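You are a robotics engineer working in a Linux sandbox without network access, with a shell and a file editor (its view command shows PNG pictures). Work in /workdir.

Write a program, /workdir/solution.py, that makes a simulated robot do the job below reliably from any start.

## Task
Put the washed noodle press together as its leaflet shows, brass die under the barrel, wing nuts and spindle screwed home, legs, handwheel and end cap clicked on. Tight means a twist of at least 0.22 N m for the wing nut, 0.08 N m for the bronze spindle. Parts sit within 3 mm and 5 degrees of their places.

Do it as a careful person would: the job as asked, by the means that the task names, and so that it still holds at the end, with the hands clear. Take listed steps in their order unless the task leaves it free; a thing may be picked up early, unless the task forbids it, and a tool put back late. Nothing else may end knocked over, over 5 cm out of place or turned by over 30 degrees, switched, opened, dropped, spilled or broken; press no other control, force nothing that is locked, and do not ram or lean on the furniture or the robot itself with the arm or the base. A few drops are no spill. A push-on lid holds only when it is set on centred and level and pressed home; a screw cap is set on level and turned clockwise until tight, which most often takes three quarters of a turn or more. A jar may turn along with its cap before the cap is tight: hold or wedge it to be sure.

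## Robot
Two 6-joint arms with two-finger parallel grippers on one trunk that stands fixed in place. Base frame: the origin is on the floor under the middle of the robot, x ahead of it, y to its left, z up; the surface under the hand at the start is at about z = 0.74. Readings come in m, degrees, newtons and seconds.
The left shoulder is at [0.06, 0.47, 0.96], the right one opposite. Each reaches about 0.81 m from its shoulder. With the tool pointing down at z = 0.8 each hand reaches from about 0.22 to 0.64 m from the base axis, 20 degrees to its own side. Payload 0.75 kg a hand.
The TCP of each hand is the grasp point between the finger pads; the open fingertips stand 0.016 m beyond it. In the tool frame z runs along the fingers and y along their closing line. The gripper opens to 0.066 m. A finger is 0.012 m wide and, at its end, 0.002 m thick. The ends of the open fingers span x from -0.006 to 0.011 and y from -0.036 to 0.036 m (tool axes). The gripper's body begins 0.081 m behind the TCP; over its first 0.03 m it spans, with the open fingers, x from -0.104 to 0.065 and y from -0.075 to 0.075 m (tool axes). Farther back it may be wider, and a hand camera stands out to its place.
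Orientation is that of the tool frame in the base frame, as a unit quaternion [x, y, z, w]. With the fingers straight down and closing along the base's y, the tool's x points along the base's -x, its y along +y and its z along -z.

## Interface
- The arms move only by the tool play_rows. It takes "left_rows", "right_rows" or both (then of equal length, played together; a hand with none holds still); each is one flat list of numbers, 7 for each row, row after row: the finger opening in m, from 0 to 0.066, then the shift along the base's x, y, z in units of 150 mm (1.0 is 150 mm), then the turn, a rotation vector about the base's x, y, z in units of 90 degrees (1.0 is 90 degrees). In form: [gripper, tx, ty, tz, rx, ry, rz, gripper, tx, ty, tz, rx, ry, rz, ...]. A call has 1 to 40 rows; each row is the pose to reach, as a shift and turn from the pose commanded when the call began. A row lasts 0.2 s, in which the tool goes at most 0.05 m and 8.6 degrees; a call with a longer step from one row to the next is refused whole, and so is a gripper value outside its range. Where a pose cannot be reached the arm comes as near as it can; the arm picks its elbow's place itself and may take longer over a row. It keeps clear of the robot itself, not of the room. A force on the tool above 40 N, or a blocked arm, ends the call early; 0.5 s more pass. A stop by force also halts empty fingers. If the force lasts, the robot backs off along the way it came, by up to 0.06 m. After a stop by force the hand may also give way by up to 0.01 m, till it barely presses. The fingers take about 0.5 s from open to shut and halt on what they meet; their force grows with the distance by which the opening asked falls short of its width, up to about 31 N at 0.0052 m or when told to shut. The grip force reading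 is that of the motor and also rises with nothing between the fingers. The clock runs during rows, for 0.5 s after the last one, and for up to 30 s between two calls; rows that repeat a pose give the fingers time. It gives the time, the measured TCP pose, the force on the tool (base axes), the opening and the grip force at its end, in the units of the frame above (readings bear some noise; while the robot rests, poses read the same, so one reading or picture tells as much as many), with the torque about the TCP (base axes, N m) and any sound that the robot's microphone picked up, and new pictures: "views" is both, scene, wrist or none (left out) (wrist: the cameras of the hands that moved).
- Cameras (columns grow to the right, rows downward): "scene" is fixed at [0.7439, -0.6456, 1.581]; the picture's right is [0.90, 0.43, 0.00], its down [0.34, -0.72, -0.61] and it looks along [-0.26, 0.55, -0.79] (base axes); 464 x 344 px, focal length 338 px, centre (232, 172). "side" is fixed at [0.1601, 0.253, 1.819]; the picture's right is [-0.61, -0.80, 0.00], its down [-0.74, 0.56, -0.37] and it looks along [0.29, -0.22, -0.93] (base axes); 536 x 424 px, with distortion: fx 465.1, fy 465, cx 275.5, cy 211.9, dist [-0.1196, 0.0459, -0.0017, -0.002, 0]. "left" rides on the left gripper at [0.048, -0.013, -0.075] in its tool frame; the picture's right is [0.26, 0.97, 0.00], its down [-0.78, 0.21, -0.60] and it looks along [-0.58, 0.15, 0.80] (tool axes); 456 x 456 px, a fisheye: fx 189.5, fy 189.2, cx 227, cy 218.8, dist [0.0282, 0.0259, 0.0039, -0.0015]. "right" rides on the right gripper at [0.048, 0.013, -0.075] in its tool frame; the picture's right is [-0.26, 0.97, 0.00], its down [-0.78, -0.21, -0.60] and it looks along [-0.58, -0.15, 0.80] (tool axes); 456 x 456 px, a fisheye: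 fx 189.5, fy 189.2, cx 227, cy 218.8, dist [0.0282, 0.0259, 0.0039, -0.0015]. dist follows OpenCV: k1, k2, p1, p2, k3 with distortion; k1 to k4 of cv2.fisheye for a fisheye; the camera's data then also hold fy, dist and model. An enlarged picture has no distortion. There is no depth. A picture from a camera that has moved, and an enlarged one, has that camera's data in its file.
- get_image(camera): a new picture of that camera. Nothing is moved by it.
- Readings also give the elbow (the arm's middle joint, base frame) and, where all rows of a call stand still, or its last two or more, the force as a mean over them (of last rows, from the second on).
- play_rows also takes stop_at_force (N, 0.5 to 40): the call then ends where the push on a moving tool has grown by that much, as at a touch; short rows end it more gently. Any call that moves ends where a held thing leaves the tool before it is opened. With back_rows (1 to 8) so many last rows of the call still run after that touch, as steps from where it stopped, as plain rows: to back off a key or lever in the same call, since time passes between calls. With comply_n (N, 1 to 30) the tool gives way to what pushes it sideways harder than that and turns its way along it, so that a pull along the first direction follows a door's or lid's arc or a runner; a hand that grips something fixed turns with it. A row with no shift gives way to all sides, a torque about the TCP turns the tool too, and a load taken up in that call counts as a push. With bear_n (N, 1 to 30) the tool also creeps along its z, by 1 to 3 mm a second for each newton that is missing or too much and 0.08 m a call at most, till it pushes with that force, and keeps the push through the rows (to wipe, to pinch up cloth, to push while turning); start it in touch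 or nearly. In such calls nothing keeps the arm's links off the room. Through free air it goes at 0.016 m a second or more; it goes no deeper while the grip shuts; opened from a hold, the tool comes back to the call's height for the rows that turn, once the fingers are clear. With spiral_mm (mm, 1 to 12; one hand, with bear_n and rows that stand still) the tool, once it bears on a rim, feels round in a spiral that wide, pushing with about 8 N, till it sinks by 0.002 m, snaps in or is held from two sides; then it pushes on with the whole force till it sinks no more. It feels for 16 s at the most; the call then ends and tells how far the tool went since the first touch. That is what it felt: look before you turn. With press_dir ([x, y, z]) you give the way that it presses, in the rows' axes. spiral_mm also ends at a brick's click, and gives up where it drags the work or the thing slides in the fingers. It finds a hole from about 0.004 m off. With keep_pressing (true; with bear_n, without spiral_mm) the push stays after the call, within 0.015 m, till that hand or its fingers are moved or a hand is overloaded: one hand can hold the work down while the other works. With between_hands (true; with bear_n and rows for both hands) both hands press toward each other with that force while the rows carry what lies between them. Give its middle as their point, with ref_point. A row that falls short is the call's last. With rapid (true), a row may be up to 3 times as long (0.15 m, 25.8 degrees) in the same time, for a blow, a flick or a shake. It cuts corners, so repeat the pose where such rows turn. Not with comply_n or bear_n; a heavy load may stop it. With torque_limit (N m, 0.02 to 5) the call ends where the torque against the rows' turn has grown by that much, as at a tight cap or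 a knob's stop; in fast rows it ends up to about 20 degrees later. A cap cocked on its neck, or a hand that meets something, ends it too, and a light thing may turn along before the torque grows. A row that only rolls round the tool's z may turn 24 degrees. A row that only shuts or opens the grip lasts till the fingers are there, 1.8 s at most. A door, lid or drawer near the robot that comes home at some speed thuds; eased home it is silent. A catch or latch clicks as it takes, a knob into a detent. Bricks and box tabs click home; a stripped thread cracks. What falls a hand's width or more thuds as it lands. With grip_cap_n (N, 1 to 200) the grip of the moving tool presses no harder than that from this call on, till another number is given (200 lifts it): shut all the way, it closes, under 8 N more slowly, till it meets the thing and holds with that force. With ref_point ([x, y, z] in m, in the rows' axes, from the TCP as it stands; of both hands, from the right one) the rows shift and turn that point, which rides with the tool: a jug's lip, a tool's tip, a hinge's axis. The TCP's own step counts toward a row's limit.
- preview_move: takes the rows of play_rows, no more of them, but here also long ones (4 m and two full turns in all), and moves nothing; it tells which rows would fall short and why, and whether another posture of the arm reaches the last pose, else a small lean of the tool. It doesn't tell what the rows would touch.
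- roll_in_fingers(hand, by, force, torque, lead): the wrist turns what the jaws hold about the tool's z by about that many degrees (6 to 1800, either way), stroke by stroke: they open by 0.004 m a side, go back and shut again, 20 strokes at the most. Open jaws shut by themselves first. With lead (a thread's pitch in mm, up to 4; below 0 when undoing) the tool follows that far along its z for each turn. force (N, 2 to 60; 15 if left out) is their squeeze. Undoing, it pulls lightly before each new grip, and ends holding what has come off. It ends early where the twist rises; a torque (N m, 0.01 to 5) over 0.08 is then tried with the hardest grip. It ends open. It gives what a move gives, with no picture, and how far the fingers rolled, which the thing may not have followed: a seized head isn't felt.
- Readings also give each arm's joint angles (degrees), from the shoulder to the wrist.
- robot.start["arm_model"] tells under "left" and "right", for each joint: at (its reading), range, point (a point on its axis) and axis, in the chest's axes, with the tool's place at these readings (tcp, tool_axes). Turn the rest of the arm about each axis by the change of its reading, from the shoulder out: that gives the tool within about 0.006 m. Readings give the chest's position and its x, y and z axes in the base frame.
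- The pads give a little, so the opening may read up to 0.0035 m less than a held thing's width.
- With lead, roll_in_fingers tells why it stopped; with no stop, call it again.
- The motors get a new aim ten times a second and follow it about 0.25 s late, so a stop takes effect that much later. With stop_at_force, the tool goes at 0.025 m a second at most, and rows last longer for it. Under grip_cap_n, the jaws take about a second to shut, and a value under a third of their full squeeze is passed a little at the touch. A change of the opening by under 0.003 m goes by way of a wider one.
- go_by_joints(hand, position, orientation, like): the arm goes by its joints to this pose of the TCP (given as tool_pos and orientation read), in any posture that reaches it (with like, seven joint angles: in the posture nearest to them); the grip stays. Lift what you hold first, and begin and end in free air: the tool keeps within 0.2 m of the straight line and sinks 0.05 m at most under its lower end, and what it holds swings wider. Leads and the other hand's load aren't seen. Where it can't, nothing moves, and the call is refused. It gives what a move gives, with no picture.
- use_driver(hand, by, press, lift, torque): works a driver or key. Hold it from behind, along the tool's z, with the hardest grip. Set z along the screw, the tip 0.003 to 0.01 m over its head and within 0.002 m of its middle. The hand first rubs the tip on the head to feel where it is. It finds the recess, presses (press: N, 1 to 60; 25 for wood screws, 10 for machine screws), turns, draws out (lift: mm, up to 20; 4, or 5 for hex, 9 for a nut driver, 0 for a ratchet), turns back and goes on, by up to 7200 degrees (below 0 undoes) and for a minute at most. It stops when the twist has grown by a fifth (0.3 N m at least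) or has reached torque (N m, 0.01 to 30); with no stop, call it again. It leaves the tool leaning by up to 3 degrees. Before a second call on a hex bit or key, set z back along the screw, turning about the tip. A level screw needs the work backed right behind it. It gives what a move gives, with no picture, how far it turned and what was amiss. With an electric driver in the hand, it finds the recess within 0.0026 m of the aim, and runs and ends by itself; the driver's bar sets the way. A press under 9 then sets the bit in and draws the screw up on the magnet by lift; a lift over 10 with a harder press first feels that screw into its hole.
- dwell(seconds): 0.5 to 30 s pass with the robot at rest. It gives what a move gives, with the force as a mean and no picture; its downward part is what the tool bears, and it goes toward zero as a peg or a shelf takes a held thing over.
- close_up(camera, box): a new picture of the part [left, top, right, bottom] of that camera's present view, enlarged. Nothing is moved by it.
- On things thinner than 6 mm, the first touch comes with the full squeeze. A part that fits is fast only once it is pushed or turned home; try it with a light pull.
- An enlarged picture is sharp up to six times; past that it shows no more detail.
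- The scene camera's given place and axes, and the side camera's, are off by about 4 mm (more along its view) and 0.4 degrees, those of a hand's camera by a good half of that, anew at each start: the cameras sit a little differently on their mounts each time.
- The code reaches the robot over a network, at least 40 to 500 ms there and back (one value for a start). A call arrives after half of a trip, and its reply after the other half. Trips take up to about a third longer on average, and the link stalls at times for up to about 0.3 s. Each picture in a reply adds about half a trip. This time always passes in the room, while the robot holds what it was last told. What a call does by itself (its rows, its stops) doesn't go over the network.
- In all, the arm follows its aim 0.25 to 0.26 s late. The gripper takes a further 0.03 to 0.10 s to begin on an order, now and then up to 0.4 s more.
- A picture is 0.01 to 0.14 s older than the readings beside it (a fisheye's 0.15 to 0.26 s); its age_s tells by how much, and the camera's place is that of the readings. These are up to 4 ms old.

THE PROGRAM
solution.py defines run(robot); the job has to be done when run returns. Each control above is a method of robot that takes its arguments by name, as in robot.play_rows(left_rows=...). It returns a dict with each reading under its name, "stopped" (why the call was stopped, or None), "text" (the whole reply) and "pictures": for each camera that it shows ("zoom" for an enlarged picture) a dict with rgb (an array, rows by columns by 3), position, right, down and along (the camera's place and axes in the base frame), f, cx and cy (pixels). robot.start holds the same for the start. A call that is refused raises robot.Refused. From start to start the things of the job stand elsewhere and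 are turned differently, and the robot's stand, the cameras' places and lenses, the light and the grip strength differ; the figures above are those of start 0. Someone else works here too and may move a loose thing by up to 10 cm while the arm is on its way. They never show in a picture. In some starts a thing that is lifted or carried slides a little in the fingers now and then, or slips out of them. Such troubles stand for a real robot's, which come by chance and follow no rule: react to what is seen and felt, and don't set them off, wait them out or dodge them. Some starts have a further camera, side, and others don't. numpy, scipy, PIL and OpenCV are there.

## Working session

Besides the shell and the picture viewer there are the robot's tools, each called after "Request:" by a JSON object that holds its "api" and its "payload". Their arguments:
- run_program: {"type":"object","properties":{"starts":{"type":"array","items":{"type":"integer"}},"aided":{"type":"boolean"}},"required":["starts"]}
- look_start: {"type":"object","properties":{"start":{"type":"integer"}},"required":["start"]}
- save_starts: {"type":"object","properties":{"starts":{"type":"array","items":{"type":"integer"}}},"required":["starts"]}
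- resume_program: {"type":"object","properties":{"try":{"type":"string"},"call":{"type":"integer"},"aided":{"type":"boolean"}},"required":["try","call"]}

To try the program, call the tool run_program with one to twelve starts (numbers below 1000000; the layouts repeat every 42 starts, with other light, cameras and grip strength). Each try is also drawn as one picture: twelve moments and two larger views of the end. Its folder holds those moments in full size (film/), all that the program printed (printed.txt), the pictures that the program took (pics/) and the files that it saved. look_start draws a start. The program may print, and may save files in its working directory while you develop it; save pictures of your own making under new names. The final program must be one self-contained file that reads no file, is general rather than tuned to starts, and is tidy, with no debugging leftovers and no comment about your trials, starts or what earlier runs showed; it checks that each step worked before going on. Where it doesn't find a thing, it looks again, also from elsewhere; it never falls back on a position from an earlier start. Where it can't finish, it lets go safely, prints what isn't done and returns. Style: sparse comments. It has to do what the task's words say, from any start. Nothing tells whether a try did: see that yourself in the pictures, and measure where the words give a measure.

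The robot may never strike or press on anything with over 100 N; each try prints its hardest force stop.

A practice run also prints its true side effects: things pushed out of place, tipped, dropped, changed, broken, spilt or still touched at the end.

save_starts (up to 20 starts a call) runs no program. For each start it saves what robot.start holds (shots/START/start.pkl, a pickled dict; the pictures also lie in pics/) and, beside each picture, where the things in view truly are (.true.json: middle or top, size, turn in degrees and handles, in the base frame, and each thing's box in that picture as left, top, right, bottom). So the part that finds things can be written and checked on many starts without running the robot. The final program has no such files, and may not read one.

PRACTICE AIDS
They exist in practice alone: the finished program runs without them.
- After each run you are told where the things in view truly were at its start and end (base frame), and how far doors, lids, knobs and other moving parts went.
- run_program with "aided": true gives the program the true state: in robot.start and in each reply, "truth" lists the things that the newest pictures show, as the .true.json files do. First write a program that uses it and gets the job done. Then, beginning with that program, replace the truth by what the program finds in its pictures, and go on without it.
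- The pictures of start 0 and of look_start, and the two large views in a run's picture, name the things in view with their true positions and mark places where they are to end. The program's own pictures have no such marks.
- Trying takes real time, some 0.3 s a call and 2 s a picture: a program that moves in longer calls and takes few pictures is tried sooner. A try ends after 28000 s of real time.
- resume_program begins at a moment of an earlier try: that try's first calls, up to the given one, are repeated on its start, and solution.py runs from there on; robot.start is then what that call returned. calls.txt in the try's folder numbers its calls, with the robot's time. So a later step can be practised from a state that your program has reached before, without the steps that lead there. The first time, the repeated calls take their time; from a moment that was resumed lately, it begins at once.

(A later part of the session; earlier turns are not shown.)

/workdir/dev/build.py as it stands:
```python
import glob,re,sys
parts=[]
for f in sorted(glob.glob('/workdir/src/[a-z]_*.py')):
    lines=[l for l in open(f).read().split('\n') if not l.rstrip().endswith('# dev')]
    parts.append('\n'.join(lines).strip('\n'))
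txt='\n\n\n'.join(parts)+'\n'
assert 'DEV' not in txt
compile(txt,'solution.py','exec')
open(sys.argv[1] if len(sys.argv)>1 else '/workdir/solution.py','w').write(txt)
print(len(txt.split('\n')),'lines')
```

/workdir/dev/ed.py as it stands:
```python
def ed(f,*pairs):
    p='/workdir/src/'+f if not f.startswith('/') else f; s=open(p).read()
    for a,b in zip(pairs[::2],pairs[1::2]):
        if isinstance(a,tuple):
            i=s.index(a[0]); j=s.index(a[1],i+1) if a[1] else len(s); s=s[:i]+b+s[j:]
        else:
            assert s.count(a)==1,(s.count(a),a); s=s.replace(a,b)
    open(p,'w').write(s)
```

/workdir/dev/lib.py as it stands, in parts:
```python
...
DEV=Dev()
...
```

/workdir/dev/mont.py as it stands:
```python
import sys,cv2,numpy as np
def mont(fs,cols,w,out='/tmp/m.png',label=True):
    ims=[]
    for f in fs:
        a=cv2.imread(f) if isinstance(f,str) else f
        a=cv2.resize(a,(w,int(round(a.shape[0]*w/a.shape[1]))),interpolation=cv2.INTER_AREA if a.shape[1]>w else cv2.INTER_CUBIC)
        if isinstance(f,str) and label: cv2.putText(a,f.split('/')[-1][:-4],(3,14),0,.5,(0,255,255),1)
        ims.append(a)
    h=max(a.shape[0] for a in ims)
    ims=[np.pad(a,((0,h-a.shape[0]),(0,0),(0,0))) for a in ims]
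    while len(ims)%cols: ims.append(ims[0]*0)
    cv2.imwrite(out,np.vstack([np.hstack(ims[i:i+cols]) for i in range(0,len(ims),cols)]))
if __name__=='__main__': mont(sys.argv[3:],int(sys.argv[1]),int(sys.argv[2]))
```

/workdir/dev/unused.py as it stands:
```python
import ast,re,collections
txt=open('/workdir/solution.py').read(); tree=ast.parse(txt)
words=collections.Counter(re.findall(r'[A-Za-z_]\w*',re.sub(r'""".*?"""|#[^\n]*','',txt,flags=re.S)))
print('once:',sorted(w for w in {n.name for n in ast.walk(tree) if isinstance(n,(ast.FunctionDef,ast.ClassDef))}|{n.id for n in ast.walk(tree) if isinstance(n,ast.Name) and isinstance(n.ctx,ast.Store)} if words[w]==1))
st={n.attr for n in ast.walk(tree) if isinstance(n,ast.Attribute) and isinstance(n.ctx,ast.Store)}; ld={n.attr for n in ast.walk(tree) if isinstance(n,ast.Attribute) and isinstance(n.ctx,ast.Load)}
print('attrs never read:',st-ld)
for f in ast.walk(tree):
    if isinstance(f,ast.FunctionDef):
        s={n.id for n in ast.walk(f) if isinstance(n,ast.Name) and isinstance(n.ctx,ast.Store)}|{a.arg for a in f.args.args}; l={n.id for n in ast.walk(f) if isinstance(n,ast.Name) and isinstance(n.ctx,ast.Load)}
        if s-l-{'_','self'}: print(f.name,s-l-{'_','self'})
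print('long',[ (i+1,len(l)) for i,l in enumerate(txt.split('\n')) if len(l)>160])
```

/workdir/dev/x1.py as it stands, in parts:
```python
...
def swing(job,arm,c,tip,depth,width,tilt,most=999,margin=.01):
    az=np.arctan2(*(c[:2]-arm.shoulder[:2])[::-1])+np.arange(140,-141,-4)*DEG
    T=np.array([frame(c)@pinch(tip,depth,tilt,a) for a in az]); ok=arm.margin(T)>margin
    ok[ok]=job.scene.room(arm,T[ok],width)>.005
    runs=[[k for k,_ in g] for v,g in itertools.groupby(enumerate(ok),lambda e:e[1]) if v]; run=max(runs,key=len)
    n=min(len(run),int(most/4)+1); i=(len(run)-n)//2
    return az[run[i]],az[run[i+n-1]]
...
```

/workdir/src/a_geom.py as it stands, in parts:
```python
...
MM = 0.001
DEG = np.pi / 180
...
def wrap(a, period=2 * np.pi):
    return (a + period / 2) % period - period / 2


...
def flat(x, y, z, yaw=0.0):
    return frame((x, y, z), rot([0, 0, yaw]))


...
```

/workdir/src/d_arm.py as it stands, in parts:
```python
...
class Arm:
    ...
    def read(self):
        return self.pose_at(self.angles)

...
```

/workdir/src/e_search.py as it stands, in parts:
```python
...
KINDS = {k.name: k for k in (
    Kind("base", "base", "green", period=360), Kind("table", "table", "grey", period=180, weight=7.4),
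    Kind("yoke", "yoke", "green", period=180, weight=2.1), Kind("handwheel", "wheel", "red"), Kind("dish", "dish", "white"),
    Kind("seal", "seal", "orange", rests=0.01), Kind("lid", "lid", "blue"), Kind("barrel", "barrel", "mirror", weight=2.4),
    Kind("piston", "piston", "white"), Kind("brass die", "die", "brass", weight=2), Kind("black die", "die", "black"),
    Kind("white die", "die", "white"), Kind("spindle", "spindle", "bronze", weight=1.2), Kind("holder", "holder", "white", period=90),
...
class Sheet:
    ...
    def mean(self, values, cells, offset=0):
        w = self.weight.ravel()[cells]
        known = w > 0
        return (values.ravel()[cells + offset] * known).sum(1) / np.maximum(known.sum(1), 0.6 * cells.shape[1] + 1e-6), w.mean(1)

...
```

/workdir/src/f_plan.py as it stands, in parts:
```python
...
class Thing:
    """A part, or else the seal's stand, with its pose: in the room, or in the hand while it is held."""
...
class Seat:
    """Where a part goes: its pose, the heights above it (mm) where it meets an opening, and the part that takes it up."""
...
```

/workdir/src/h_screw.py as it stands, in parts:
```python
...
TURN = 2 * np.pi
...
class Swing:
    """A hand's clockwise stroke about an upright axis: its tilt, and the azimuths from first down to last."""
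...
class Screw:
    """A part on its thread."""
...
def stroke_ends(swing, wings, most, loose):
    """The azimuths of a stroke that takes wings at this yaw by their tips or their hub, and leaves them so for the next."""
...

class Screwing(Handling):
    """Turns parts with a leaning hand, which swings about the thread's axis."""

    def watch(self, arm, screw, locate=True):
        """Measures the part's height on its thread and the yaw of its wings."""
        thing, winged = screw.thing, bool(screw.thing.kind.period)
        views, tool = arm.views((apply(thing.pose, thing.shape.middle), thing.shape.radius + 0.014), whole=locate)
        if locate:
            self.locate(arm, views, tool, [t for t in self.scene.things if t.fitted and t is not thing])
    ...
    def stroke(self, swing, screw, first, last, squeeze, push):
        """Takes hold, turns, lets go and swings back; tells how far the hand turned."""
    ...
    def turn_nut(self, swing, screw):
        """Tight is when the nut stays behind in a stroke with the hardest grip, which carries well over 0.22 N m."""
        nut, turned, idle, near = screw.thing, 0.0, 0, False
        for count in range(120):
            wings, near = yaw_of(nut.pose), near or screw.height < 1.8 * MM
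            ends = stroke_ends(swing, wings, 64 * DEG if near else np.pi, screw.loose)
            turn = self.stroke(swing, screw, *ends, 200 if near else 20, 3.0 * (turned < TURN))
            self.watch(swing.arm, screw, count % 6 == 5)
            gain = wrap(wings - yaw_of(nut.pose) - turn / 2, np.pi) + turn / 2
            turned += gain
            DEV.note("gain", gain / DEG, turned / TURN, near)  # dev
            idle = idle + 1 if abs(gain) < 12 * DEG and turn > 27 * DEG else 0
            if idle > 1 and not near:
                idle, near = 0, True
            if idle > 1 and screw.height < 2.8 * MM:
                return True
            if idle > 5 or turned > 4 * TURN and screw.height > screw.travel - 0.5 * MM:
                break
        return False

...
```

```bash
cd /workdir && sed -n 700,868p runs/044_start62/log.txt | grep -v locate | cut -c1-150 | grep "stroke\|gain" | paste - - | awk '{print $1,$2,$4,$6,$7,"gain",$(NF-2),$(NF-1)}'
```

```text
1050 2076s -6.76 True 1053 gain [0.7 -0.3
1057 2090s 19.04 True 1060 gain [-0.6 0.8
1064 2105s -18.22 True 1067 gain [-0.7 0.6
1072 2118s -7.39 True 1074 gain [-0.7 -0.5
1078 2130s 31.26 True 1081 gain [-1.9 1.0
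1085 2145s -12.85 True 1088 gain [-1.8 0.4
1092 2159s -16.88 True 1094 gain [-1.0 -0.4
1098 2172s 30.07 True 1101 gain [-1.3 0.4
1105 2187s -12.72 True 1108 gain [-1.7 -0.0
1113 2201s -16.19 True 1115 gain [-0.8 -0.5
1119 2214s 27.49 True 1122 gain [-2.5 0.9
1126 2228s -13.03 True 1129 gain [-1.5 0.6
1133 2242s -17.16 True 1135 gain [-0.7 -0.4
1139 2252s -5.88 True 1141 gain [-0.7 -0.2
1145 2265s 37.69 True 1148 gain [-1.9 1.1
1153 2280s -21.94 True 1156 gain [-0.9 0.3
1160 2292s -17.06 True 1162 gain [-0.9 -0.4
1166 2304s 38.11 True 1169 gain [-1.2 0.7
1173 2319s -13.09 True 1176 gain [-0.8 -0.3
1180 2332s 2.41 True 1183 gain [-1.6 -0.1
1187 2346s -16.66 True 1189 gain [-0.5 -0.1
1194 2357s 23.11 True 1197 gain [-1.0 1.2
1201 2372s -23.41 True 1203 gain [-0.7 -0.5
1207 2384s 23.86 True 1210 gain [-0.9 1.3
1214 2399s -24.07 True 1216 gain [-0.7 -0.3
1220 2410s 24.27 True 1223 gain [-1.2 0.6
1227 2425s -17.05 True 1230 gain [-1.3 0.1
1235 2438s -15.70 True 1237 gain [-0.8 -0.4
1241 2451s 36.05 True 1244 gain [-0.8 0.4
1248 2466s -17.06 True 1251 gain [-0.8 0.3
1255 2479s -16.16 True 1257 gain [-0.7 -0.3
1261 2491s 33.56 True 1264 gain [-1.2 0.3
1268 2507s -11.99 True 1271 gain [-1.2 0.7
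1276 2521s -17.23 True 1278 gain [-0.8 -0.6
1282 2533s 29.27 True 1285 gain [-1.9 1.1
1289 2548s -25.31 True 1292 gain [-0.0 0.4
1296 2560s 27.28 True 1299 gain [-1.5 1.5
1303 2575s -25.53 True 1306 gain [0.2 0.5
1310 2589s 22.79 True 1313 gain [-1.5 1.1
1318 2603s -26.45 True 1320 gain [-0.7 -0.1
1324 2616s 24.67 True 1327 gain [-1.0 0.0
1331 2630s -9.65 True 1334 gain [-1.4 1.1
1338 2643s -14.93 True 1340 gain [-0.8 -0.4
1344 2655s 22.23 True 1347 gain [-1.2 0.9
1351 2669s -2.82 True 1354 gain [-0.8 1.5
1359 2684s -20.85 True 1361 gain [-0.6 0.0
1365 2698s 25.13 True 1368 gain [-1.4 1.2
1372 2713s -17.24 True 1375 gain [-1.1 0.8
1379 2726s -15.29 True 1381 gain [-4.0 1.3
1385 2737s -7.55 True 1388 gain [-0.2 0.0
1392 2753s 34.15 True 1395 gain [-1.3 0.9
1400 2766s -0.20 True 1403 gain [-0.8 0.6
1407 2780s 0.58 True  gain 0.58 6.09
```

```bash
cd /workdir && cat dev/chk.py; python3 dev/chk.py 044 | cut -c1-220
```

```text
import glob,re,sys
for f in sorted(glob.glob(f'/workdir/runs/{sys.argv[1]}_*/log.txt')):
    out=[]; steps=re.split(r'.*=== STEP ',open(f).read())[1:]
    for s in steps:
        name=s.split('\n')[0]
        if 'nut' in name or 'spindle' in name:
            w=re.findall(r'watch (\S+) \S+ \[\S+ \S+ (\S+)\]',s); g=re.findall(r'gain (\S+) (\S+)',s); t=re.findall(r'turned (\S+)',s)
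            out.append(f"{name.split()[-1]} h{w[-1][1]} "+(f"{[round(float(x[0])) for x in g[-2:]]} {g[-1][1]}" if g else t[-1]))
        snd=re.findall(r'heard: (.*)',s)
        if snd: out.append(name.split()[-1][:5]+':'+'+'.join(x[:10] for x in snd))
    print(f[14:-8],' | '.join(out).replace('leg:snap | ','L'))
044_start44 LLLLnut h0.1 [8, -1] 6.09 | nut h0.1 [-8, -5] 0.10 | spindle h-0.8 4.25 | handw:snap | cap:snap+pop+snap
044_start48 LLLLnut h-0.3 [3, 0] 6.22 | nut h-0.3 [7, 0] 6.14 | spindle h-0.9 4.47 | handw:snap | cap:snap
044_start51 LLLLnut h0.3 [0, 1] 6.05 | nut h-0.2 [2, -3] 6.09 | spindle h-0.9 4.31 | handw:snap | cap:snap
044_start52 LLLLnut h-0.2 [2, 1] 6.14 | nut h0.5 [1, -3] 6.09 | spindle h-0.9 4.53 | handw:snap | cap:snap
044_start53 LLLLnut h-0.7 [0, 0] 0.00 | nut h-0.3 [5, 3] 6.10 | spindle h-0.8 4.70 | handw:snap | cap:snap
044_start56 LLLLnut h0.2 [0, 0] 6.06 | nut h0.1 [4, 0] 6.14 | spindle h-0.3 4.68 | handw:snap | cap:snap
044_start57 LLLLnut h-0.4 [-2, 7] 6.07 | nut h-0.4 [11, -2] 6.06 | spindle h-0.4 4.86 | handw:snap | cap:snap
044_start62 LLLLnut h-0.0 [0, 0] 6.23 | nut h0.2 [0, 1] 6.09 | spindle h-0.8 4.47 | handw:snap | cap:snap
044_start74 LLLLnut h-0.3 [2, 0] 6.17 | nut h-0.3 [7, -3] 0.09 | spindle h-0.8 4.37 | handw:snap | cap:snap+pop+snap
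044_start81 LLLLnut h-0.1 [5, 2] 6.15 | nut h0.5 [7, 10] 6.12 | spindle h-0.6 4.25 | handw:snap | cap:snap
044_start82 LLLLnut h0.0 [1, 0] 6.17 | nut h0.1 [3, -5] 6.08 | spindle h-0.7 4.97 | handw:snap | cap:snap
044_start83 LLLLnut h0.0 [0, 1] 6.05 | nut h0.0 [4, 0] 6.11 | spindle h-0.6 4.40 | handw:snap | cap:snap
```

```bash
cd /workdir && cat > dev/nuts.py <<'E'
import glob,re,sys
for r in sys.argv[1:]:
  for f in sorted(glob.glob(f'/workdir/runs/{r}_*/log.txt')):
    steps=re.split(r'.*=== STEP ',open(f).read())[1:]
    for s in steps:
        name=s.split('\n')[0]
        if 'nut' not in name: continue
        for part in s.split('SWING')[1:]:
            sw=part.split('\n')[0]
            st=re.findall(r'stroke (\S+) w (\S+) (\S+)(?:.|\n)*?gain (\S+) (\S+)',part)
            if not st: continue
            import numpy as np
            g=np.cumsum([float(x[3]) for x in st])
            print(f[14:-8],sw,'back %3.0f'%(g.max()-g[-1]),'tot %.2f'%(g[-1]/360),' | '.join('%.0f:%.0f>%.0f g%.0f'%tuple(map(float,x[:4])) for x in st[-4:]))
E
python3 dev/nuts.py 042 043 044
```

```text
044_start44  right 50.00 100.80 back   1 tot 6.09 64:37>37 g64 | 64:17>16 g47 | 44:16>17 g8 | 34:16>17 g-1
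044_start44  left 55.00 116.10 back   0 tot 6.11 64:37>37 g64 | 60:16>16 g65 | 58:16>15 g48 | 64:37>21 g20
044_start44  left 52.50 116.10 back  14 tot 0.10 46:16>16 g36 | 64:37>20 g15 | 64:37>16 g-8 | 64:37>16 g-5
044_start48  left 55.00 70.20 back   0 tot 6.22 64:37>37 g64 | 59:16>19 g55 | 63:16>19 g3 | 63:16>19 g0
044_start48  right 47.50 131.40 back   0 tot 6.14 64:37>37 g71 | 55:16>18 g49 | 62:16>18 g7 | 63:17>18 g-0
044_start51  right 50.00 85.50 back   0 tot 6.05 60:16>16 g66 | 60:16>16 g46 | 32:16>17 g-0 | 32:16>17 g1
044_start51  right 30.00 136.50 back   3 tot 6.09 60:16>16 g66 | 59:16>16 g45 | 63:16>16 g2 | 63:37>16 g-3
044_start52  left 50.00 113.55 back   0 tot 6.14 64:37>37 g63 | 57:16>22 g42 | 62:16>24 g2 | 63:16>23 g1
044_start52  right 50.00 111.00 back   3 tot 6.09 64:37>16 g-2 | 65:37>22 g24 | 64:37>18 g1 | 64:37>16 g-3
044_start53  left 42.50 126.30 back   0 tot 6.13 60:16>16 g53 | 64:37>37 g63 | 57:16>17 g55 | 63:16>18 g5
044_start53  left 42.50 126.30 back   0 tot 0.00 63:18>18 g0 | 63:17>18 g-0
044_start53  right 47.50 131.40 back   0 tot 6.10 58:16>16 g61 | 62:16>16 g56 | 65:37>16 g5 | 64:37>21 g3
044_start56  left 57.50 75.30 back   0 tot 6.06 60:16>16 g64 | 60:16>17 g22 | 38:16>16 g0 | 37:16>17 g0
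044_start56  right 55.00 95.70 back   0 tot 6.14 64:37>37 g66 | 57:16>18 g52 | 63:16>19 g4 | 63:16>18 g0
044_start57  left 37.50 131.40 back   0 tot 6.07 60:16>16 g68 | 57:16>16 g46 | 63:37>16 g-2 | 63:16>16 g7
044_start57  left 0.00 150.00 back   2 tot 6.06 60:16>16 g65 | 59:16>16 g51 | 65:37>19 g11 | 65:37>18 g-2
044_start62  left 50.00 72.75 back   0 tot 6.23 64:37>37 g58 | 62:18>26 g44 | 62:17>26 g0 | 62:17>26 g0
044_start62  right 47.50 121.20 back  11 tot 6.09 64:37>18 g-8 | 64:16>17 g34 | 64:36>16 g-0 | 64:37>16 g1
044_start74  left 50.00 111.00 back   0 tot 6.17 64:37>37 g63 | 57:16>19 g50 | 62:16>20 g2 | 63:16>20 g-0
044_start74  right 0.00 150.00 back   0 tot 4.28 106:17>16 g92 | 96:16>16 g89 | 104:17>16 g90 | 98:16>16 g90
044_start74  right 0.00 150.00 back   0 tot 1.74 58:16>16 g50 | 64:37>37 g64 | 60:16>16 g65 | 59:16>16 g48
044_start74  right 0.00 150.00 back   0 tot 0.07 37:16>16 g27
044_start74  right 0.00 150.00 back   3 tot 0.09 39:17>16 g27 | 63:16>16 g7 | 65:37>17 g-3
044_start81  left 52.50 116.10 back   0 tot 6.15 64:37>37 g64 | 58:16>16 g58 | 64:16>17 g5 | 60:16>17 g2
044_start81  right 50.00 121.20 back   0 tot 6.12 58:16>16 g63 | 60:16>16 g51 | 65:37>19 g7 | 64:37>19 g10
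044_start82  left 55.00 100.80 back   0 tot 6.17 64:37>37 g63 | 60:16>25 g41 | 62:17>25 g1 | 62:16>25 g0
044_start82  right 55.00 105.90 back   5 tot 6.08 56:16>16 g58 | 64:16>16 g50 | 52:16>16 g3 | 64:37>16 g-5
044_start83  right 50.00 93.15 back   0 tot 6.05 58:16>16 g63 | 60:16>17 g27 | 34:15>17 g0 | 34:16>17 g1
044_start83  right 42.50 133.95 back   0 tot 6.11 64:37>37 g66 | 57:16>16 g57 | 63:17>17 g4 | 61:17>18 g0
```

```bash
cd /workdir && grep -n "wing" src/b_parts.py; grep -n "def pinch" -A12 src/f_plan.py; sed -n '/^class Arm/,$p' src/d_arm.py
```

```text
200:def pinch(tip, depth, tilt, azimuth=0.0, x=0.0):
201-    R = tool_turn(azimuth, tilt)
202-    z = tip + (16 - depth) * np.cos(tilt) + 4.5 * abs(np.sin(tilt))
203-    return frame((np.array([x, 0, z]) - R @ [2.5, 0, depth]) * MM, R)
204-
205-
206-@functools.cache
207-def grasps_for(name):
208-    grasps = []
209-    for degrees in range(-20, 66, 5):
210-        tilt, cost = degrees * DEG, ((degrees - 22) / 25) ** 2
211-        if name == "dish":
212-            for side in (-1, 1):
class Arm:
    """One arm. Its moves are aimed at read poses, and lead each joint by the lag that its friction causes."""

    def __init__(self, link, hand):
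        self.link, self.hand = link, hand
        start = link.last
        self.shoulder = np.array(start["arm_model"][hand]["point"][1]) + np.round(start["chest position"], 3)
        self.signs = np.array([-1, 1, 1, -1, 1, -1]) if hand == "left" else np.ones(6)
        self.misreading = Misreading(self.shoulder)
        self.command = self.reported
        self.opening = OPEN
        self.learned = np.zeros((2, 6))
        self.held, self.load, self.strength = None, 0.0, MOST_LIFT
        self.eye = start["pictures"][hand]
        self.mount = self.find_mount()

    def reading(self, name):
        return self.link.last[f"{self.hand}_{name}"]

    @property
    def reported(self):
        return frame(self.reading("tool_pos"), Rotation.from_quat(self.reading("orientation")).as_matrix())

    @property
    def angles(self):
        """The joint angles that agree best with the angles and the pose as read."""
        q = (np.delete(self.reading("joint angles"), 2) * self.signs + JOINT_ZEROS) * DEG
        T, J = jacobian_at(self.shoulder, q)
        weights = 1 / np.array([0.12 * MM] * 3 + [0.09 * DEG] * 3)
        J = J * weights[:, None]
        return q + np.linalg.solve(J.T @ J + np.eye(6) / (0.03 * DEG) ** 2, J.T @ (gap(T, self.reported) * weights))

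    @property
    def read(self):
        return self.pose_at(self.angles)

    @property
    def width(self):
        return float(self.reading("gripper_width"))

    def joints(self, T):
        return joints_for(self.shoulder, T)

    def pose_at(self, q):
        return forward(self.shoulder, q)[0]

    def true_of(self, T):
        return nudged(T, self.misreading.predict(self.joints(T))[0])

    def read_of(self, T):
        guess = T
        for _ in range(3):
            guess = nudged(T, -self.misreading.predict(self.joints(guess))[0])
        return guess

    def true_joints(self, T):
        """The joint readings, roughly, for any array of true tool poses."""
        offsets, shift = self.misreading.rigid_part()
        return joints_for(self.shoulder + shift, T) - offsets

    def rough_pose(self, q):
        offsets, shift = self.misreading.rigid_part()
        return forward(self.shoulder + shift, q + offsets)[0]

    def margin(self, T):
        return reach_margin(self.true_joints(T))

    def forearm(self, T):
        """Points under and beside the forearm for an array of tool poses."""
        _, points, axes = forward(self.shoulder, self.joints(T))
        below = np.cross(axes[2], axes[3])
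        ring = np.stack([below, axes[2], -axes[2], unit(below + axes[2]), unit(below - axes[2])], 1) * 0.038
        return np.concatenate([(points[3] - axes[3] * back)[:, None] + ring for back in np.arange(0, 0.2, 0.025)], 1)

    def overload(self, q, thing):
        """By how many N m a thing is too heavy for the shoulder to raise it. It can still be held and lowered."""
        return weight_torques(self.shoulder, q, thing.kind.weight if thing else 0.0)[1] - self.strength

    @property
    def overtaxed(self):
        return self.overload(self.angles, self.held) > OVERTAXED

    def lags(self, q):
        """Command minus joint angle while each joint runs down (row 0) or up (row 1)."""
        load = weight_torques(self.shoulder, q, self.load)
        friction = FRICTION + np.eye(6)[1] * 0.12 * DEG * (load[1] - 7)
        return np.array([-friction, friction]) - load * SAG + self.learned

    def give(self, q, force):
        """How far the joints yield when the tool exerts a force (and torque)."""
        return jacobian_at(self.shoulder, q)[1][:len(force)].T @ force * GIVE

    def resync(self):
        """Makes the commanded pose known again, and holds the arm where it is."""
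        q = self.angles
        T = self.pose_at(np.clip(q + self.lags(q).mean(0), *JOINT_LIMITS))
        self.command = self.read
        self.link.call("go_by_joints", hand=self.hand, position=T[:3, 3].tolist(), like=list(self.reading("joint angles")),
                       orientation=Rotation.from_matrix(T[:3, :3]).as_quat().tolist())
        self.command = T

    def play(self, poses, openings=None, **options):
        """Plays commanded poses, with further rows between any that lie too far apart."""
        openings = [self.opening] * len(poses) if openings is None else openings
        steps, last = [], self.command
        for T, opening in zip(poses, openings):
            d = gap(last, T)
            count = int(max(norm(d[:3]) / 0.047, norm(d[3:]) / (8.2 * DEG))) + 1
            steps += [(nudged(last, d * (k + 1) / count), opening) for k in range(count)]
            last = T
        while steps:
            rows = []
            for T, opening in steps[:40]:
                d = gap(self.command, T)
                if norm(d[3:]) > 170 * DEG:
                    break
                rows += [float(opening), *(d[:3] / 0.15).tolist(), *(d[3:] / (90 * DEG)).tolist()]
            (T, self.opening), steps = steps[len(rows) // 7 - 1], steps[len(rows) // 7:]
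            reply = self.link.call("play_rows", **{f"{self.hand}_rows": rows}, **options)
            self.command = T
            if reply["stopped"] or "out of reach" in reply["text"]:
                self.resync()
                raise Stopped(f"the {self.hand} arm was stopped ({reply['stopped'] or 'out of reach'})")
        return reply

    def follow(self, path, learn=True, force=(0, 0, 0), **options):
        """Runs through joint angles, one set to a row, after a row that takes up the friction; bears with force."""
        q = self.angles
        lead, ways, poses = self.joints(self.command) - q - self.give(q, force), np.zeros(6), []
        for target in path:
            if target[1] < q[1] and not np.any(force) and self.overload(target, self.held) > OVERTAXED:
                target = np.where(np.arange(6) == 1, q, target)
            (low, high), give = self.lags(target), self.give(target, force)
            moves = np.abs(target - q) > STILL
            ways = np.where(moves, np.sign(target - q), ways)
            before, lead = lead, np.where(ways > 0, high, np.where(ways < 0, low, lead))
            if not poses and np.abs(lead - before)[1:3].max() > 0.5 * DEG:
                poses.append(self.pose_at(q + give + before + 0.85 * (lead - before)))
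            q = np.where(moves, target, q)
            poses.append(self.pose_at(np.clip(target + give + lead, *JOINT_LIMITS)))
        reply = self.play(poses, **options)
        if learn:
            miss = np.clip(target - self.angles, -0.5 * FRICTION, 0.5 * FRICTION)
            for j in np.nonzero(ways)[0]:
                self.learned[int(ways[j] > 0), j] += miss[j] * (0.6 if j == 1 else 0.3)
        return reply

    def line(self, *poses, pace=5 * MM, **options):
        """Goes straight to one read pose after the other, slowing toward each."""
        start, path = self.read, []
        for T in poses:
            d = gap(start, T)
            count = int(max(norm(d[:3]), norm(d[3:]) * 0.15) / pace) + 2
            path += [self.joints(nudged(start, d * (1 - (1 - k / count) ** 2))) for k in range(1, count + 1)]
            start = T
        return self.follow(path, **options)

    def lift(self, height):
        """Lifts what the fingers hold, and corrects its weight by how far the arm falls short."""
        aim, self.load = shifted(self.read, height * UP), self.held.kind.weight
        self.line(aim, learn=False)
        q = self.angles
        sink = (jacobian_at(self.shoulder, q)[1] @ self.give(q, UP))[2]
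        self.load = max(0.0, self.load + float(np.clip(0.45 * (aim[2, 3] - self.read[2, 3]) / sink, -2, 2)))

    def push(self, q, forces, **options):
        """Leans on what the hand touches at joint angles q with one force (and torque) after the other."""
        low, high = self.lags(q)
        poses = []
        for force in forces:
            give = self.give(q, force)
            command = q + give + (low + high) / 2 + np.clip(2 * give, (low - high) / 2, (high - low) / 2)
            poses.append(self.pose_at(np.clip(command, *JOINT_LIMITS)))
        return self.play(poses, **options)

    def grip(self, *openings, force=200):
        self.play([self.command] * (len(openings) + 1), openings + openings[-1:], grip_cap_n=force)

    def release(self, opening):
        """Opens the fingers; a stop by force halts them, so they are then told again."""
        for _ in range(2):
            with contextlib.suppress(Stopped):
                return self.grip(opening)
        return self.grip(opening)

    def views(self, *balls, whole=False):
        """The hand camera's pictures of (centre, radius) balls, placed where the hand is believed, and that pose."""
        self.link.call("dwell", seconds=0.6)
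        lens, tool = View(self.eye), self.true_of(self.read)
        lens.pose = tool @ self.mount
        views = [self.link.enlarged(self.hand, lens, *ball) for ball in balls]
        if whole:
            views.append(View(self.link.call("get_image", camera=self.hand)["pictures"][self.hand]))
        tool = self.true_of(self.read)
        for view in views:
            view.pose, view.blockers = tool @ self.mount, hand_bodies(tool, self.width + 2 * MM, 1.5 * MM)
        return views, tool

    def find_mount(self):
        """Places the camera on the hand by the outlines of the open fingers."""
        view = View(self.eye)
        view.pose = inv(self.reported) @ view.given
        outline = Shape()
        for side in (-1, 1):
            for a, b in FINGER_OUTLINE:
                ends = (np.array([a, b]) + [0, self.width / MM / 2, 0]) * [1, side, 1]
                outline.line(*ends, count=int(norm(ends[1] - ends[0]) / 2) + 1)

        def edges_at(pose):
            view.pose = pose
            return [Edges(view, outline.points, outline.tangents)]

        fit = fit_pose(view.pose, spread_of([2, 2, 3], 0.25), view.eye, edges_at, -1, rounds=4)
        return fit.pose


class Link:
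    """The robot and its latest readings."""

    def __init__(self, robot):
        self.robot, self.last, self.sounds = robot, dict(robot.start), []

    def call(self, name, **arguments):
        try:
            reply = getattr(self.robot, name)(**arguments)
        except self.robot.Refused as refusal:
            raise Setback(f"{name} was refused: {refusal}") from None
        self.last.update(reply)
        for line in reply["text"].splitlines():
            if line.startswith("heard"):
                self.sounds += re.findall("snap|pop|crack|thud", line)
        DEV.call(name, arguments, reply)  # dev
        return reply

    def enlarged(self, camera, view, centre, radius):
        """An enlarged picture that holds the ball round centre."""
        ray = unit(centre - view.eye)
        side = unit(np.cross(ray, view.pose[:3, 1]))
        ring = [np.cos(a) * side + np.sin(a) * np.cross(ray, side) for a in np.arange(8) * np.pi / 4]
        uv = view.project(centre + radius * np.array(ring))
        low, high = np.clip(uv.min(0), 0, view.size - 20), np.clip(uv.max(0), 20, view.size)
        box = [int(v) for v in np.r_[low, np.maximum(high, low + 20)]]
        return View(self.call("close_up", camera=camera, box=box)["pictures"]["zoom"])
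```

```bash
cd /workdir && cp -r src bak/src_i && PYTHONPATH=dev python3 - <<'E'
from ed import ed
ed('h_screw.py',
'''class Screwing(Handling):''',
'''def tightening_ends(swing, wings):
    """Strokes, longest first, in which the fingers can't slide off the wing tips of a tight nut: that turns it back."""
    tips = swing.first + wrap(wings - np.pi / 2 - swing.first, np.pi)
    strokes = [np.clip(tips + half - np.array(ahead) * DEG, swing.last, swing.first)
               for ahead in ((-14, 14), (68, 132)) for half in (-np.pi, 0, np.pi)]
    return sorted((ends for ends in strokes if ends[0] - ends[1] > 15 * DEG), key=lambda ends: ends[1] - ends[0])


class Screwing(Handling):''',
'''            ends = stroke_ends(swing, wings, 64 * DEG if near else np.pi, screw.loose)
            turn = self.stroke(swing, screw, *ends, 200 if near else 20, 3.0 * (turned < TURN))
''',
'''            strokes = tightening_ends(swing, wings) if near and not screw.loose else []
            strokes = strokes or [stroke_ends(swing, wings, 64 * DEG if near else np.pi, screw.loose)]
            turn = self.stroke(swing, screw, *strokes[idle % len(strokes)], 200 if near else 20, 3.0 * (turned < TURN))
''',
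'''abs(gain) < 12 * DEG and turn > 27 * DEG else 0''',
'''abs(gain) < min(12 * DEG, 0.4 * turn) and turn > 13 * DEG else 0''')
E
cat src/i_job.py; cat dev/stub.py; sed -n 1,80p dev/lib.py
```

```text
# ---------------------------------------------------------------- the job

class Job(Screwing):
    """The leaflet's steps."""

    def __init__(self, robot):
        super().__init__(robot)
        self.todo, self.shut_in = [], []

    def seats(self):
        def at(x, y, z):
            return self.base.pose @ frame(np.array([x, y + AXIS_Y, z]) * MM)

        def far_first(poses):
            return sorted(poses, key=lambda T: -min(norm(T[:3, 3] - arm.shoulder) for arm in self.arms))

        return [
            *(Seat("leg", T, [16], "base", click=True) for T in far_first(at(x, y, 16) for x, y in PEGS)),
            Seat("dish", at(0, 0, 16), [4], "base"),
            Seat("table", at(0, 0, 76), [11], "base", force=6),
            Seat("seal", at(0, 0, 84), [10], "table"),
            Seat("brass die", at(0, 0, 84), [10], "table"),
            Seat("barrel", at(0, 0, 89), [5], "table", clear=13),
            Seat("piston", at(0, 0, 102), [57], "barrel"),
            Seat("lid", at(0, 0, 152), [26, 7], "piston"),
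            Seat("yoke", at(0, 0, 184), [26], "table"),
            *(Seat("wing nut", T, [4.5], "table", any_way_round=True) for T in far_first(at(x, 0, 205.5) for x in (-POST_X, POST_X))),
            Seat("spindle", at(0, 0, 197.3), [4.5], "yoke", force=6, slack=0.52),
            Seat("handwheel", at(0, 0, 230), [29], "spindle", click=True),
            Seat("end cap", at(0, 0, 247), [12], "spindle", click=True),
            Seat("black die", at(-RING_X, RING_Y - AXIS_Y, 16), [5], "base"),
            Seat("white die", at(RING_X, RING_Y - AXIS_Y, 16), [5], "base"),
        ]

    def look_ahead(self):
        """Notes the parts that the growing press will shut in, and brings forward a die whose ring it will."""
        built, used = [], []
        for seat in list(self.todo):
            placed = Thing(KINDS[seat.name], seat.pose)
            thing = next((t for t in self.loose(seat.name) if t not in used), None)
            if thing and len(built) > 5:
                with self.scene.changed(gone=used):
                    free = ease(self.scene, self.arms, thing)
                with self.scene.changed(built, used):
                    if ease(self.scene, self.arms, thing) > min(free, 100) + 25:
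                        self.shut_in.append((thing, list(built)))
                    if seat.host == "base" and not np.isfinite(ease(self.scene, self.arms, placed)):
                        print(f"The press will bar the way to the ring of the {seat.name}, so that die goes in first.")
                        self.todo.remove(seat)
                        self.todo.insert(0, seat)
            built.append(placed)
            used.append(thing)
        DEV.note("shut in", [t.name for t, _ in self.shut_in], [s.name for s in self.todo[:3]])  # dev

    def move_aside(self, thing, rests):
        """Moves a part to the first of these places on the bench that it gets to in one carry; tells whether it did."""
        for seat in (Seat(thing.name, T) for T in rests):
            plan = plan_move(self.scene, self.arms, thing, seat)
            if plan.cost < (60 if plan.dragging or lying(thing.pose) else 35) and not plan.resting:
                seat.meant = thing
                self.complete(seat)
                return True
        return False

    def make_way(self):
        """Moves parts that would get shut in to where they can be taken later."""
        for thing, built in list(self.shut_in):
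            if thing.fitted or not (holds_for(thing.name) or np.isfinite(ease(self.scene, self.arms, thing))):
                continue
            with self.scene.changed(built, [thing]):
                rests = sorted(((ease(self.scene, self.arms, Thing(thing.kind, T)), T) for T in rests_for(self.scene, thing)), key=lambda r: r[0])
            if self.move_aside(thing, [T for cost, T in rests[:6] if np.isfinite(cost)]):
                self.shut_in.remove((thing, built))

    def unblock(self, seat):
        """Moves aside the loose parts that keep the hands from a seat or from its part; tells whether it did."""
        def works(gone, added=()):
            with self.scene.changed(added, gone):
                return np.isfinite(plan_move(self.scene, self.arms, thing, seat).cost)

        def apart(other):
            return min(norm((other.pose - T)[:2, 3]) for T in (thing.pose, seat.pose))

        moved = False
        for thing in self.loose(seat.name):
            bars = [t for t in self.scene.things if t.name in PINCHES and not t.fitted and t is not thing]
            bars = [t for t in bars if apart(t) < 0.22 + 2 * thing.kind.size]
            if not bars or works([]) or not works(bars):
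                continue
            for other in sorted(bars, key=apart, reverse=True):
                if len(bars) > 1 and works([t for t in bars if t is not other]):
                    bars.remove(other)
            for other in bars:
                with self.scene.changed(gone=[other]):
                    rests = [Thing(other.kind, T) for T in rests_for(self.scene, other)]
                moved |= self.move_aside(other, (t.pose for t in sorted(rests, key=apart, reverse=True) if works(bars, [t])))
            if moved:
                break
        return moved

    def complete(self, seat):
        """Works at a seat until its part is in place; after a setback it goes on from how things then stand."""
        upset, stuck, patience, self.scene.daring = False, 0, 16, 0.0
        while patience > 0:
            patience -= 1
            try:
                if upset:
                    upset = False
                    self.regain()
                    if stuck > 1 and seat.host and not (self.carry or self.lost or seat.part):
                        if stuck == 2 and self.unblock(seat):
                            stuck = 0
                        elif stuck > 2 and self.loose(seat.name):
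                            self.refute(self.loose(seat.name)[-1])
                if not seat.part:
                    self.advance(seat)
                if seat.part and seat.host and seat.name in THREADS:
                    self.screw_home(seat)
                if seat.part:
                    return
            except (Setback, np.linalg.LinAlgError) as trouble:
                print(f"{seat.name}: {trouble}")
                DEV.trouble(trouble)  # dev
                upset, patience = True, patience - 4 * isinstance(trouble, Missing)
                if isinstance(trouble, Stuck):
                    stuck += 1
                    self.scene.daring = min(self.scene.daring + 1.5 * MM, 3 * MM)
        raise Setback(f"the {seat.name} could not be put in place")

    def assemble(self):
        self.survey()
        self.todo = self.seats()
        self.look_ahead()
        self.work()

    def work(self):
        while self.todo:
            DEV.step(self)  # dev
            if self.scene.named("table") == self.loose("table"):
                self.make_way()
            self.complete(self.todo[0])
            self.todo.pop(0)

    def stand_down(self):
        """Sets down what is still held and takes both hands away."""
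        for _ in range(3):
            try:
                if self.todo:
                    self.regain()
                if self.carry:
                    self.carry.tries = 2
                    self.set_down(Seat(self.carry.thing.name, self.carry.goal))
                for arm in self.arms:
                    self.park(arm)
                return
            except Setback as trouble:
                print(f"while standing down: {trouble}")
                self.scene.daring = 3 * MM
        if self.carry:
            arm = self.carry.arm
            with contextlib.suppress(Setback):
                arm.line(shifted(arm.read, UP * (BENCH - (arm.read @ arm.held.pose)[2, 3])), learn=False, stop_at_force=15)
            with contextlib.suppress(Setback):
                self.let_go(self.carry)


def run(robot):
    job = Job(robot)
    try:
        job.assemble()
        print("The press is assembled.")
    except Setback as trouble:
        print(f"Stopped: {trouble}. Not done: {', '.join(seat.name for seat in job.todo) or 'everything'}.")
    job.stand_down()
import sys; sys.path.insert(0,'/workdir/dev')
from lib import *
def run(robot):
    dev_run(robot)
import pickle,sys,glob,os,time,traceback
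class Dev:
    calls=0; n=0; t=0; job=None; shots=True; trace=[]
    def call(s,name,args,reply):
        s.calls+=1; s.t=reply.get('t',s.t)
        txt=reply['text']
        for line in txt.split('\n'):
            if any(w in line.lower() for w in('heard','stopped','reach')): s.note('  >>',line[:160])
        if 'truth' in reply: s.truth=reply['truth']
    def note(s,*a,quiet=False):
        f=lambda x: '['+' '.join(f'{v:.3f}' if np.abs(x).max()<1 and len(x)<3 else f'{v:.1f}' for v in x)+']' if isinstance(x,np.ndarray) else f'{x:.2f}' if isinstance(x,(float,np.floating)) else str(x)
        open('log.txt','a').write(f'{s.calls} {s.t:.0f}s '+' '.join(map(f,a))+'\n')
    last=99; skip=()
    def trouble(s,e):
        tb=traceback.extract_tb(e.__traceback__); s.note('TROUBLE',repr(e)[:90],'<'.join(f.name for f in tb[::-1][:4]))
    def step(s,job):
        k=19-len(job.todo)
        while k in s.skip: job.todo.pop(0); k+=1
        save_state(job,k)
        if k>=s.last: raise Done()
        s.note('=== STEP',k,job.todo[0].name)
    def show(s,name,views,bodies):
        if not s.shots: return
        os.makedirs('dbg',exist_ok=True)
        for k,v in enumerate(views): cv2.imwrite(f'dbg/{s.calls:04d}_{name}{k}.jpg',draw(v,bodies,1.3))
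        pickle.dump(([ (v.rgb,{k:x for k,x in v.__dict__.items() if k not in('rgb','_slopes','blockers')},[(SNAME.get(id(b[0])),)+b[1:] for b in v.blockers]) for v in views],[(SNAME.get(id(b[0])),b[1]) for b in bodies]),open(f'dbg/{s.calls:04d}_{name}.pkl','wb')) if os.environ.get('KEEP') else None
DEV=Dev()
class Done(Exception): pass
for _f in sorted(glob.glob('/workdir/src/[a-z]_*.py')): exec(compile(open(_f).read(),_f,'exec'))
UNITS=np.array([MM]*3+[DEG]*3)
ALLSH={**SHAPES,'f-':FINGER_SHAPES[-1],'f+':FINGER_SHAPES[1],'body':BODY_SHAPE,'limb':LIMB}; SNAME={id(v):k for k,v in ALLSH.items()}
np.set_printoptions(suppress=True,linewidth=200,precision=2)
from mont import mont
def draw(v,bodies,scale=1.5,others=(),im=None,col=(0,0,255)):
    if im is None: im=cv2.resize(v.rgb[:,:,::-1],None,fx=scale,fy=scale,interpolation=cv2.INTER_CUBIC)
    for s,T in bodies:
        P,D=v.visible_edges(s,T,[(o,p,-.12*MM) for o,p in bodies if p is not T]+list(others))
        if not len(P): continue
        for u in (v.project(P)+.5)*scale-.5: cv2.circle(im,tuple(int(round(a*8)) for a in u),7,col,-1,cv2.LINE_AA,3)
    return im
def readpose(r,h): return frame(r[h+'_tool_pos'],Rotation.from_quat(r[h+'_orientation']).as_matrix())
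SH={'left':np.array([.06,.47,.96]),'right':np.array([.06,-.47,.96])}
class Pk(pickle.Pickler):
    def persistent_id(s,o):
        if isinstance(o,Shape): return ('s',SNAME[id(o)])
        if isinstance(o,Kind): return ('k',o.name)
        if o is getattr(s,'robot',s): return ('r',0)
class Un(pickle.Unpickler):
    def persistent_load(s,p): return ALLSH[p[1]] if p[0]=='s' else KINDS[p[1]] if p[0]=='k' else s.robot
def save_state(job,k):
    sc=job.scene; keep=sc.apart,sc.height,sc.bare; sc.apart,sc.height,sc.bare=[a.astype(np.float16) for a in keep]
    pics=job.link.last.pop('pictures',None)
    with open(f'state_{k}.pkl','wb') as f: p=Pk(f); p.robot=job.link.robot; p.dump((job,k,DEV.calls,DEV.t))
    sc.apart,sc.height,sc.bare=keep; DEV.note('STATE',k,'call',DEV.calls)
def upgrade(job):
    job.scene.__dict__.setdefault('daring',0.); job.scene.__dict__.setdefault('front',.25)
    for t in job.scene.things: t.name=t.name or 'stand'
    for k,v in dict(carry=None,lost=None,todo=[],shut_in=[]).items(): job.__dict__.setdefault(k,v)
    for t in job.scene.things:
        t.__dict__.setdefault('faintest',t.kind.faintest if t.kind else 0); t.__dict__.setdefault('quality',0.); t.__dict__.setdefault('refuted',[])
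    for a in job.arms: a.__dict__.setdefault('load',0.); a.__dict__.setdefault('strength',MOST_LIFT)
    return job
def load_state(path,robot=None):
    with open(path,'rb') as f: u=Un(f); u.robot=robot; job,k,calls,t=u.load()
    sc=job.scene; sc.apart,sc.height,sc.bare=[a.astype(np.float32) for a in (sc.apart,sc.height,sc.bare)]
    return upgrade(job),k,calls,t
def dev_run(robot,last=99,resume=None,extra=None,skip=()):
    t0=time.time(); DEV.last,DEV.skip=last,skip; msg='ok'
    try:
        if resume:
            job,first,DEV.calls,DEV.t=load_state(resume,robot); job.link.last.update(robot.start)
            for a in job.active: a.resync()
            if extra: extra(job)
            job.work()
        else:
            job=Job(robot); job.assemble()
        save_state(job,19); job.stand_down()
    except Done: msg='done'
    except Exception as e:
        DEV.note('FAIL',traceback.format_exc()); msg='FAIL '+repr(e)[:100]
```

```bash
cd /workdir && cat > dev/s47.py <<'E'
from lib import *
DEV.note=lambda *a,**k:None
rng=np.random.default_rng(0)
class Toy(Screwing):
    def __init__(s): s.ang=0.; s.w0=rng.uniform(0,np.pi); s.n=0; s.over=0
    def watch(s,arm,screw,locate=True):
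        screw.thing.pose=flat(*screw.home[:2,3],screw.home[2,3]+max(0,(7.5-1.25*s.ang/360+rng.normal(0,.3)))*MM,s.w0-(s.ang+rng.normal(0,1.5))*DEG)
    def stroke(s,swing,screw,first,last,squeeze,push):
        s.n+=1; assert swing.last-1e-6<=last<first<=swing.first+1e-6
        off=rng.normal(0,3)
        for k,az in enumerate(np.arange(first,last,-DEG)):
            a=((s.w0-s.ang*DEG-np.pi/2-az)/DEG+off)%180
            if 30<a<66: s.ang-=66-a; s.over+=s.ang>2100
            lim=2160+(40 if a<30 or a>160 else 18 if a<122 else 70)
            if s.ang<lim: s.ang+=1
        return first-last
for span in (40,50,60,70,85,100,120,150):
    out=[]
    for _ in range(60):
        seat=Seat('wing nut',flat(.5,0,.95),[4.5],'table'); seat.part=Thing(KINDS['wing nut'],seat.pose)
        t=Toy(); sc=Screw(seat); t.watch(None,sc); f=rng.uniform(-3,3)
        ok=t.turn_nut(Swing(None,0,f,f-span*DEG),sc); out.append((ok,t.n,t.ang/360,t.over))
    o=np.array(out,float); g=o[o[:,0]>0]
    print(span,'ok',o[:,0].mean(),'strokes',np.median(o[:,1]),o[:,1].max(),'turns',np.percentile(g[:,2],[0,10,50,100]) if len(g) else None,'over',(o[:,3]>0).mean())
E
python3 dev/s47.py
```

```text
40 ok 0.9333333333333333 strokes 71.0 85.0 turns [3.93 4.58 6.05 6.2 ] over 0.18333333333333332
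50 ok 0.9833333333333333 strokes 63.0 73.0 turns [4.   5.13 6.11 6.2 ] over 0.2
60 ok 1.0 strokes 46.0 52.0 turns [6.02 6.05 6.11 6.2 ] over 0.38333333333333336
70 ok 1.0 strokes 45.0 49.0 turns [6.04 6.05 6.11 6.2 ] over 0.21666666666666667
85 ok 1.0 strokes 45.0 52.0 turns [6.05 6.05 6.11 6.2 ] over 0.31666666666666665
100 ok 1.0 strokes 34.5 38.0 turns [6.05 6.06 6.11 6.2 ] over 0.3333333333333333
120 ok 1.0 strokes 33.5 38.0 turns [6.06 6.09 6.11 6.2 ] over 0.55
150 ok 1.0 strokes 30.0 33.0 turns [6.1  6.11 6.13 6.2 ] over 0.48333333333333334
```

```bash
cd /workdir && PYTHONPATH=dev python3 - <<'E'
from ed import ed
ed('h_screw.py',
'''        nut, turned, idle, near = screw.thing, 0.0, 0, False
''','''        nut, turned, idle, near, seated = screw.thing, 0.0, 0, False, False
''',
'''if near and not screw.loose else []''','''if seated else []''',
'''            idle = idle + 1 if abs(gain) < min(''','''            seated = seated or near and not screw.loose and gain < turn - 18 * DEG
            idle = idle + 1 if abs(gain) < min(''')
E
python3 dev/s47.py; sed -n '/def turn_nut/,/return False/p' src/h_screw.py
```

```text
40 ok 0.9666666666666667 strokes 69.0 86.0 turns [3.69 5.23 6.06 6.2 ] over 0.38333333333333336
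50 ok 0.95 strokes 56.5 71.0 turns [3.91 4.88 6.08 6.2 ] over 0.21666666666666667
60 ok 1.0 strokes 41.0 49.0 turns [6.02 6.05 6.11 6.2 ] over 0.5166666666666667
70 ok 1.0 strokes 39.0 41.0 turns [6.01 6.05 6.11 6.2 ] over 0.7333333333333333
85 ok 1.0 strokes 40.0 44.0 turns [6.05 6.05 6.13 6.2 ] over 0.8166666666666667
100 ok 1.0 strokes 30.5 34.0 turns [6.05 6.05 6.11 6.2 ] over 0.8
120 ok 1.0 strokes 30.0 34.0 turns [6.05 6.08 6.15 6.2 ] over 0.75
150 ok 1.0 strokes 27.0 32.0 turns [6.05 6.11 6.16 6.2 ] over 0.8333333333333334
    def turn_nut(self, swing, screw):
        """Tight is when the nut stays behind in a stroke with the hardest grip, which carries well over 0.22 N m."""
        nut, turned, idle, near, seated = screw.thing, 0.0, 0, False, False
        for count in range(120):
            wings, near = yaw_of(nut.pose), near or screw.height < 1.8 * MM
            strokes = tightening_ends(swing, wings) if seated else []
            strokes = strokes or [stroke_ends(swing, wings, 64 * DEG if near else np.pi, screw.loose)]
            turn = self.stroke(swing, screw, *strokes[idle % len(strokes)], 200 if near else 20, 3.0 * (turned < TURN))
            self.watch(swing.arm, screw, count % 6 == 5)
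            gain = wrap(wings - yaw_of(nut.pose) - turn / 2, np.pi) + turn / 2
            turned += gain
            DEV.note("gain", gain / DEG, turned / TURN, near)  # dev
            seated = seated or near and not screw.loose and gain < turn - 18 * DEG
            idle = idle + 1 if abs(gain) < min(12 * DEG, 0.4 * turn) and turn > 13 * DEG else 0
            if idle > 1 and not near:
                idle, near = 0, True
            if idle > 1 and screw.height < 2.8 * MM:
                return True
            if idle > 5 or turned > 4 * TURN and screw.height > screw.travel - 0.5 * MM:
                break
        return False
```

```bash
cd /workdir && python3 dev/nuts.py 03? 04? | awk '{print $4,$1}' | sort -n | head -12; df -h /workdir | tail -1; ls runs | tail -3; ls runs/044_start62; head -5 runs/044_start62/calls.txt; sed -n 1000,1003p runs/044_start62/calls.txt
```

```text
65.10 036_start0
70.20 034_start6
70.20 036_start20
70.20 044_start48
72.75 044_start62
75.30 044_start56
77.85 034_start14
80.40 034_start7
85.50 034_start9
85.50 036_start5
85.50 038_start26
85.50 044_start51
/dev/vda        252G   16G   66G  20% /
044_start81
044_start82
044_start83
calls.txt
dbg
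film
film.png
log.txt
pics
printed.txt
solution.py
state_0.pkl
state_1.pkl
state_10.pkl
state_11.pkl
state_12.pkl
state_13.pkl
state_14.pkl
state_15.pkl
state_16.pkl
state_17.pkl
state_18.pkl
state_19.pkl
state_2.pkl
state_3.pkl
state_4.pkl
state_5.pkl
state_6.pkl
state_7.pkl
state_8.pkl
state_9.pkl
1 1.0 s go_by_joints
2 2.0 s go_by_joints
3 10.9 s play_rows
4 12.1 s play_rows
5 16.7 s play_rows
1000 1980.4 s play_rows
1001 1981.8 s dwell
1002 1982.1 s close_up
1003 1984.1 s play_rows
```

```bash
cd /workdir && python3 dev/build.py && python3 dev/unused.py && python3 -c "import ast;ast.parse(open('solution.py').read())" && python3 -c "import solution" && grep -n "#" solution.py | cut -c1-170 && grep -n "open(\|pickle\|import " solution.py; grep -n "print(" solution.py; awk 'length($0) > 140 {print NR": "length($0)}' solution.py | tr '\n' ' '
```

```text
2886 lines
once: []
attrs never read: set()
long []
28:# ---------------------------------------------------------------- frames
118:# ---------------------------------------------------------------- shapes
325:# ---------------------------------------------------------------- arm kinematics
385:# ---------------------------------------------------------------- the gripper's shape
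469:# ---------------------------------------------------------------- pictures and edge fitting
705:# ---------------------------------------------------------------- arms
1035:# ---------------------------------------------------------------- finding the parts
1037:# Brightness, red against green and blue against green, as logarithms relative to the bench:
1038:# the dull and the glossy look of each paint, and the spread about them.
1300:# ---------------------------------------------------------------- room to move
1476:# ---------------------------------------------------------------- grasps
1487:# Height of the lowest fingertip corner, depth of the part's axis on the pads, width (all mm) and squeeze (N).
1494:# Height of the face that the fingertips bear on, to click a part home or to pull it over the bench, and their opening (mm).
1656:# ---------------------------------------------------------------- plans
1830:# ---------------------------------------------------------------- looking
1833:# Spots to look down on, with y counted from the base.
1862:    # ---- moving
1887:    # ---- finding
2099:# ---------------------------------------------------------------- handling
2501:# ---------------------------------------------------------------- screwing
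2504:# How far a part goes down its thread, the height of the fingertips on it and their opening (mm).
2715:# ---------------------------------------------------------------- the job
7:import contextlib
8:import copy
9:import functools
10:import heapq
11:import itertools
12:import re
14:import cv2
15:import numpy as np
16:from scipy.spatial.transform import Rotation
1345:    def footprint(thing):
1356:        self.apart = cv2.distanceTransform(((self.apart > 0) | self.footprint(thing)).astype(np.uint8), cv2.DIST_L2, 3) * MM
1362:        own = np.any([self.footprint(thing) for thing in self.things], 0)
2762:                        print(f"The press will bar the way to the ring of the {seat.name}, so that die goes in first.")
2835:                print(f"{seat.name}: {trouble}")
2868:                print(f"while standing down: {trouble}")
2882:        print("The press is assembled.")
2884:        print(f"Stopped: {trouble}. Not done: {', '.join(seat.name for seat in job.todo) or 'everything'}.")
1550: 152 1567: 150 1575: 154 1576: 147 1834: 149 1870: 154 1872: 154 2016: 149 2049: 144 2317: 142 2471: 143 2784: 146 
```

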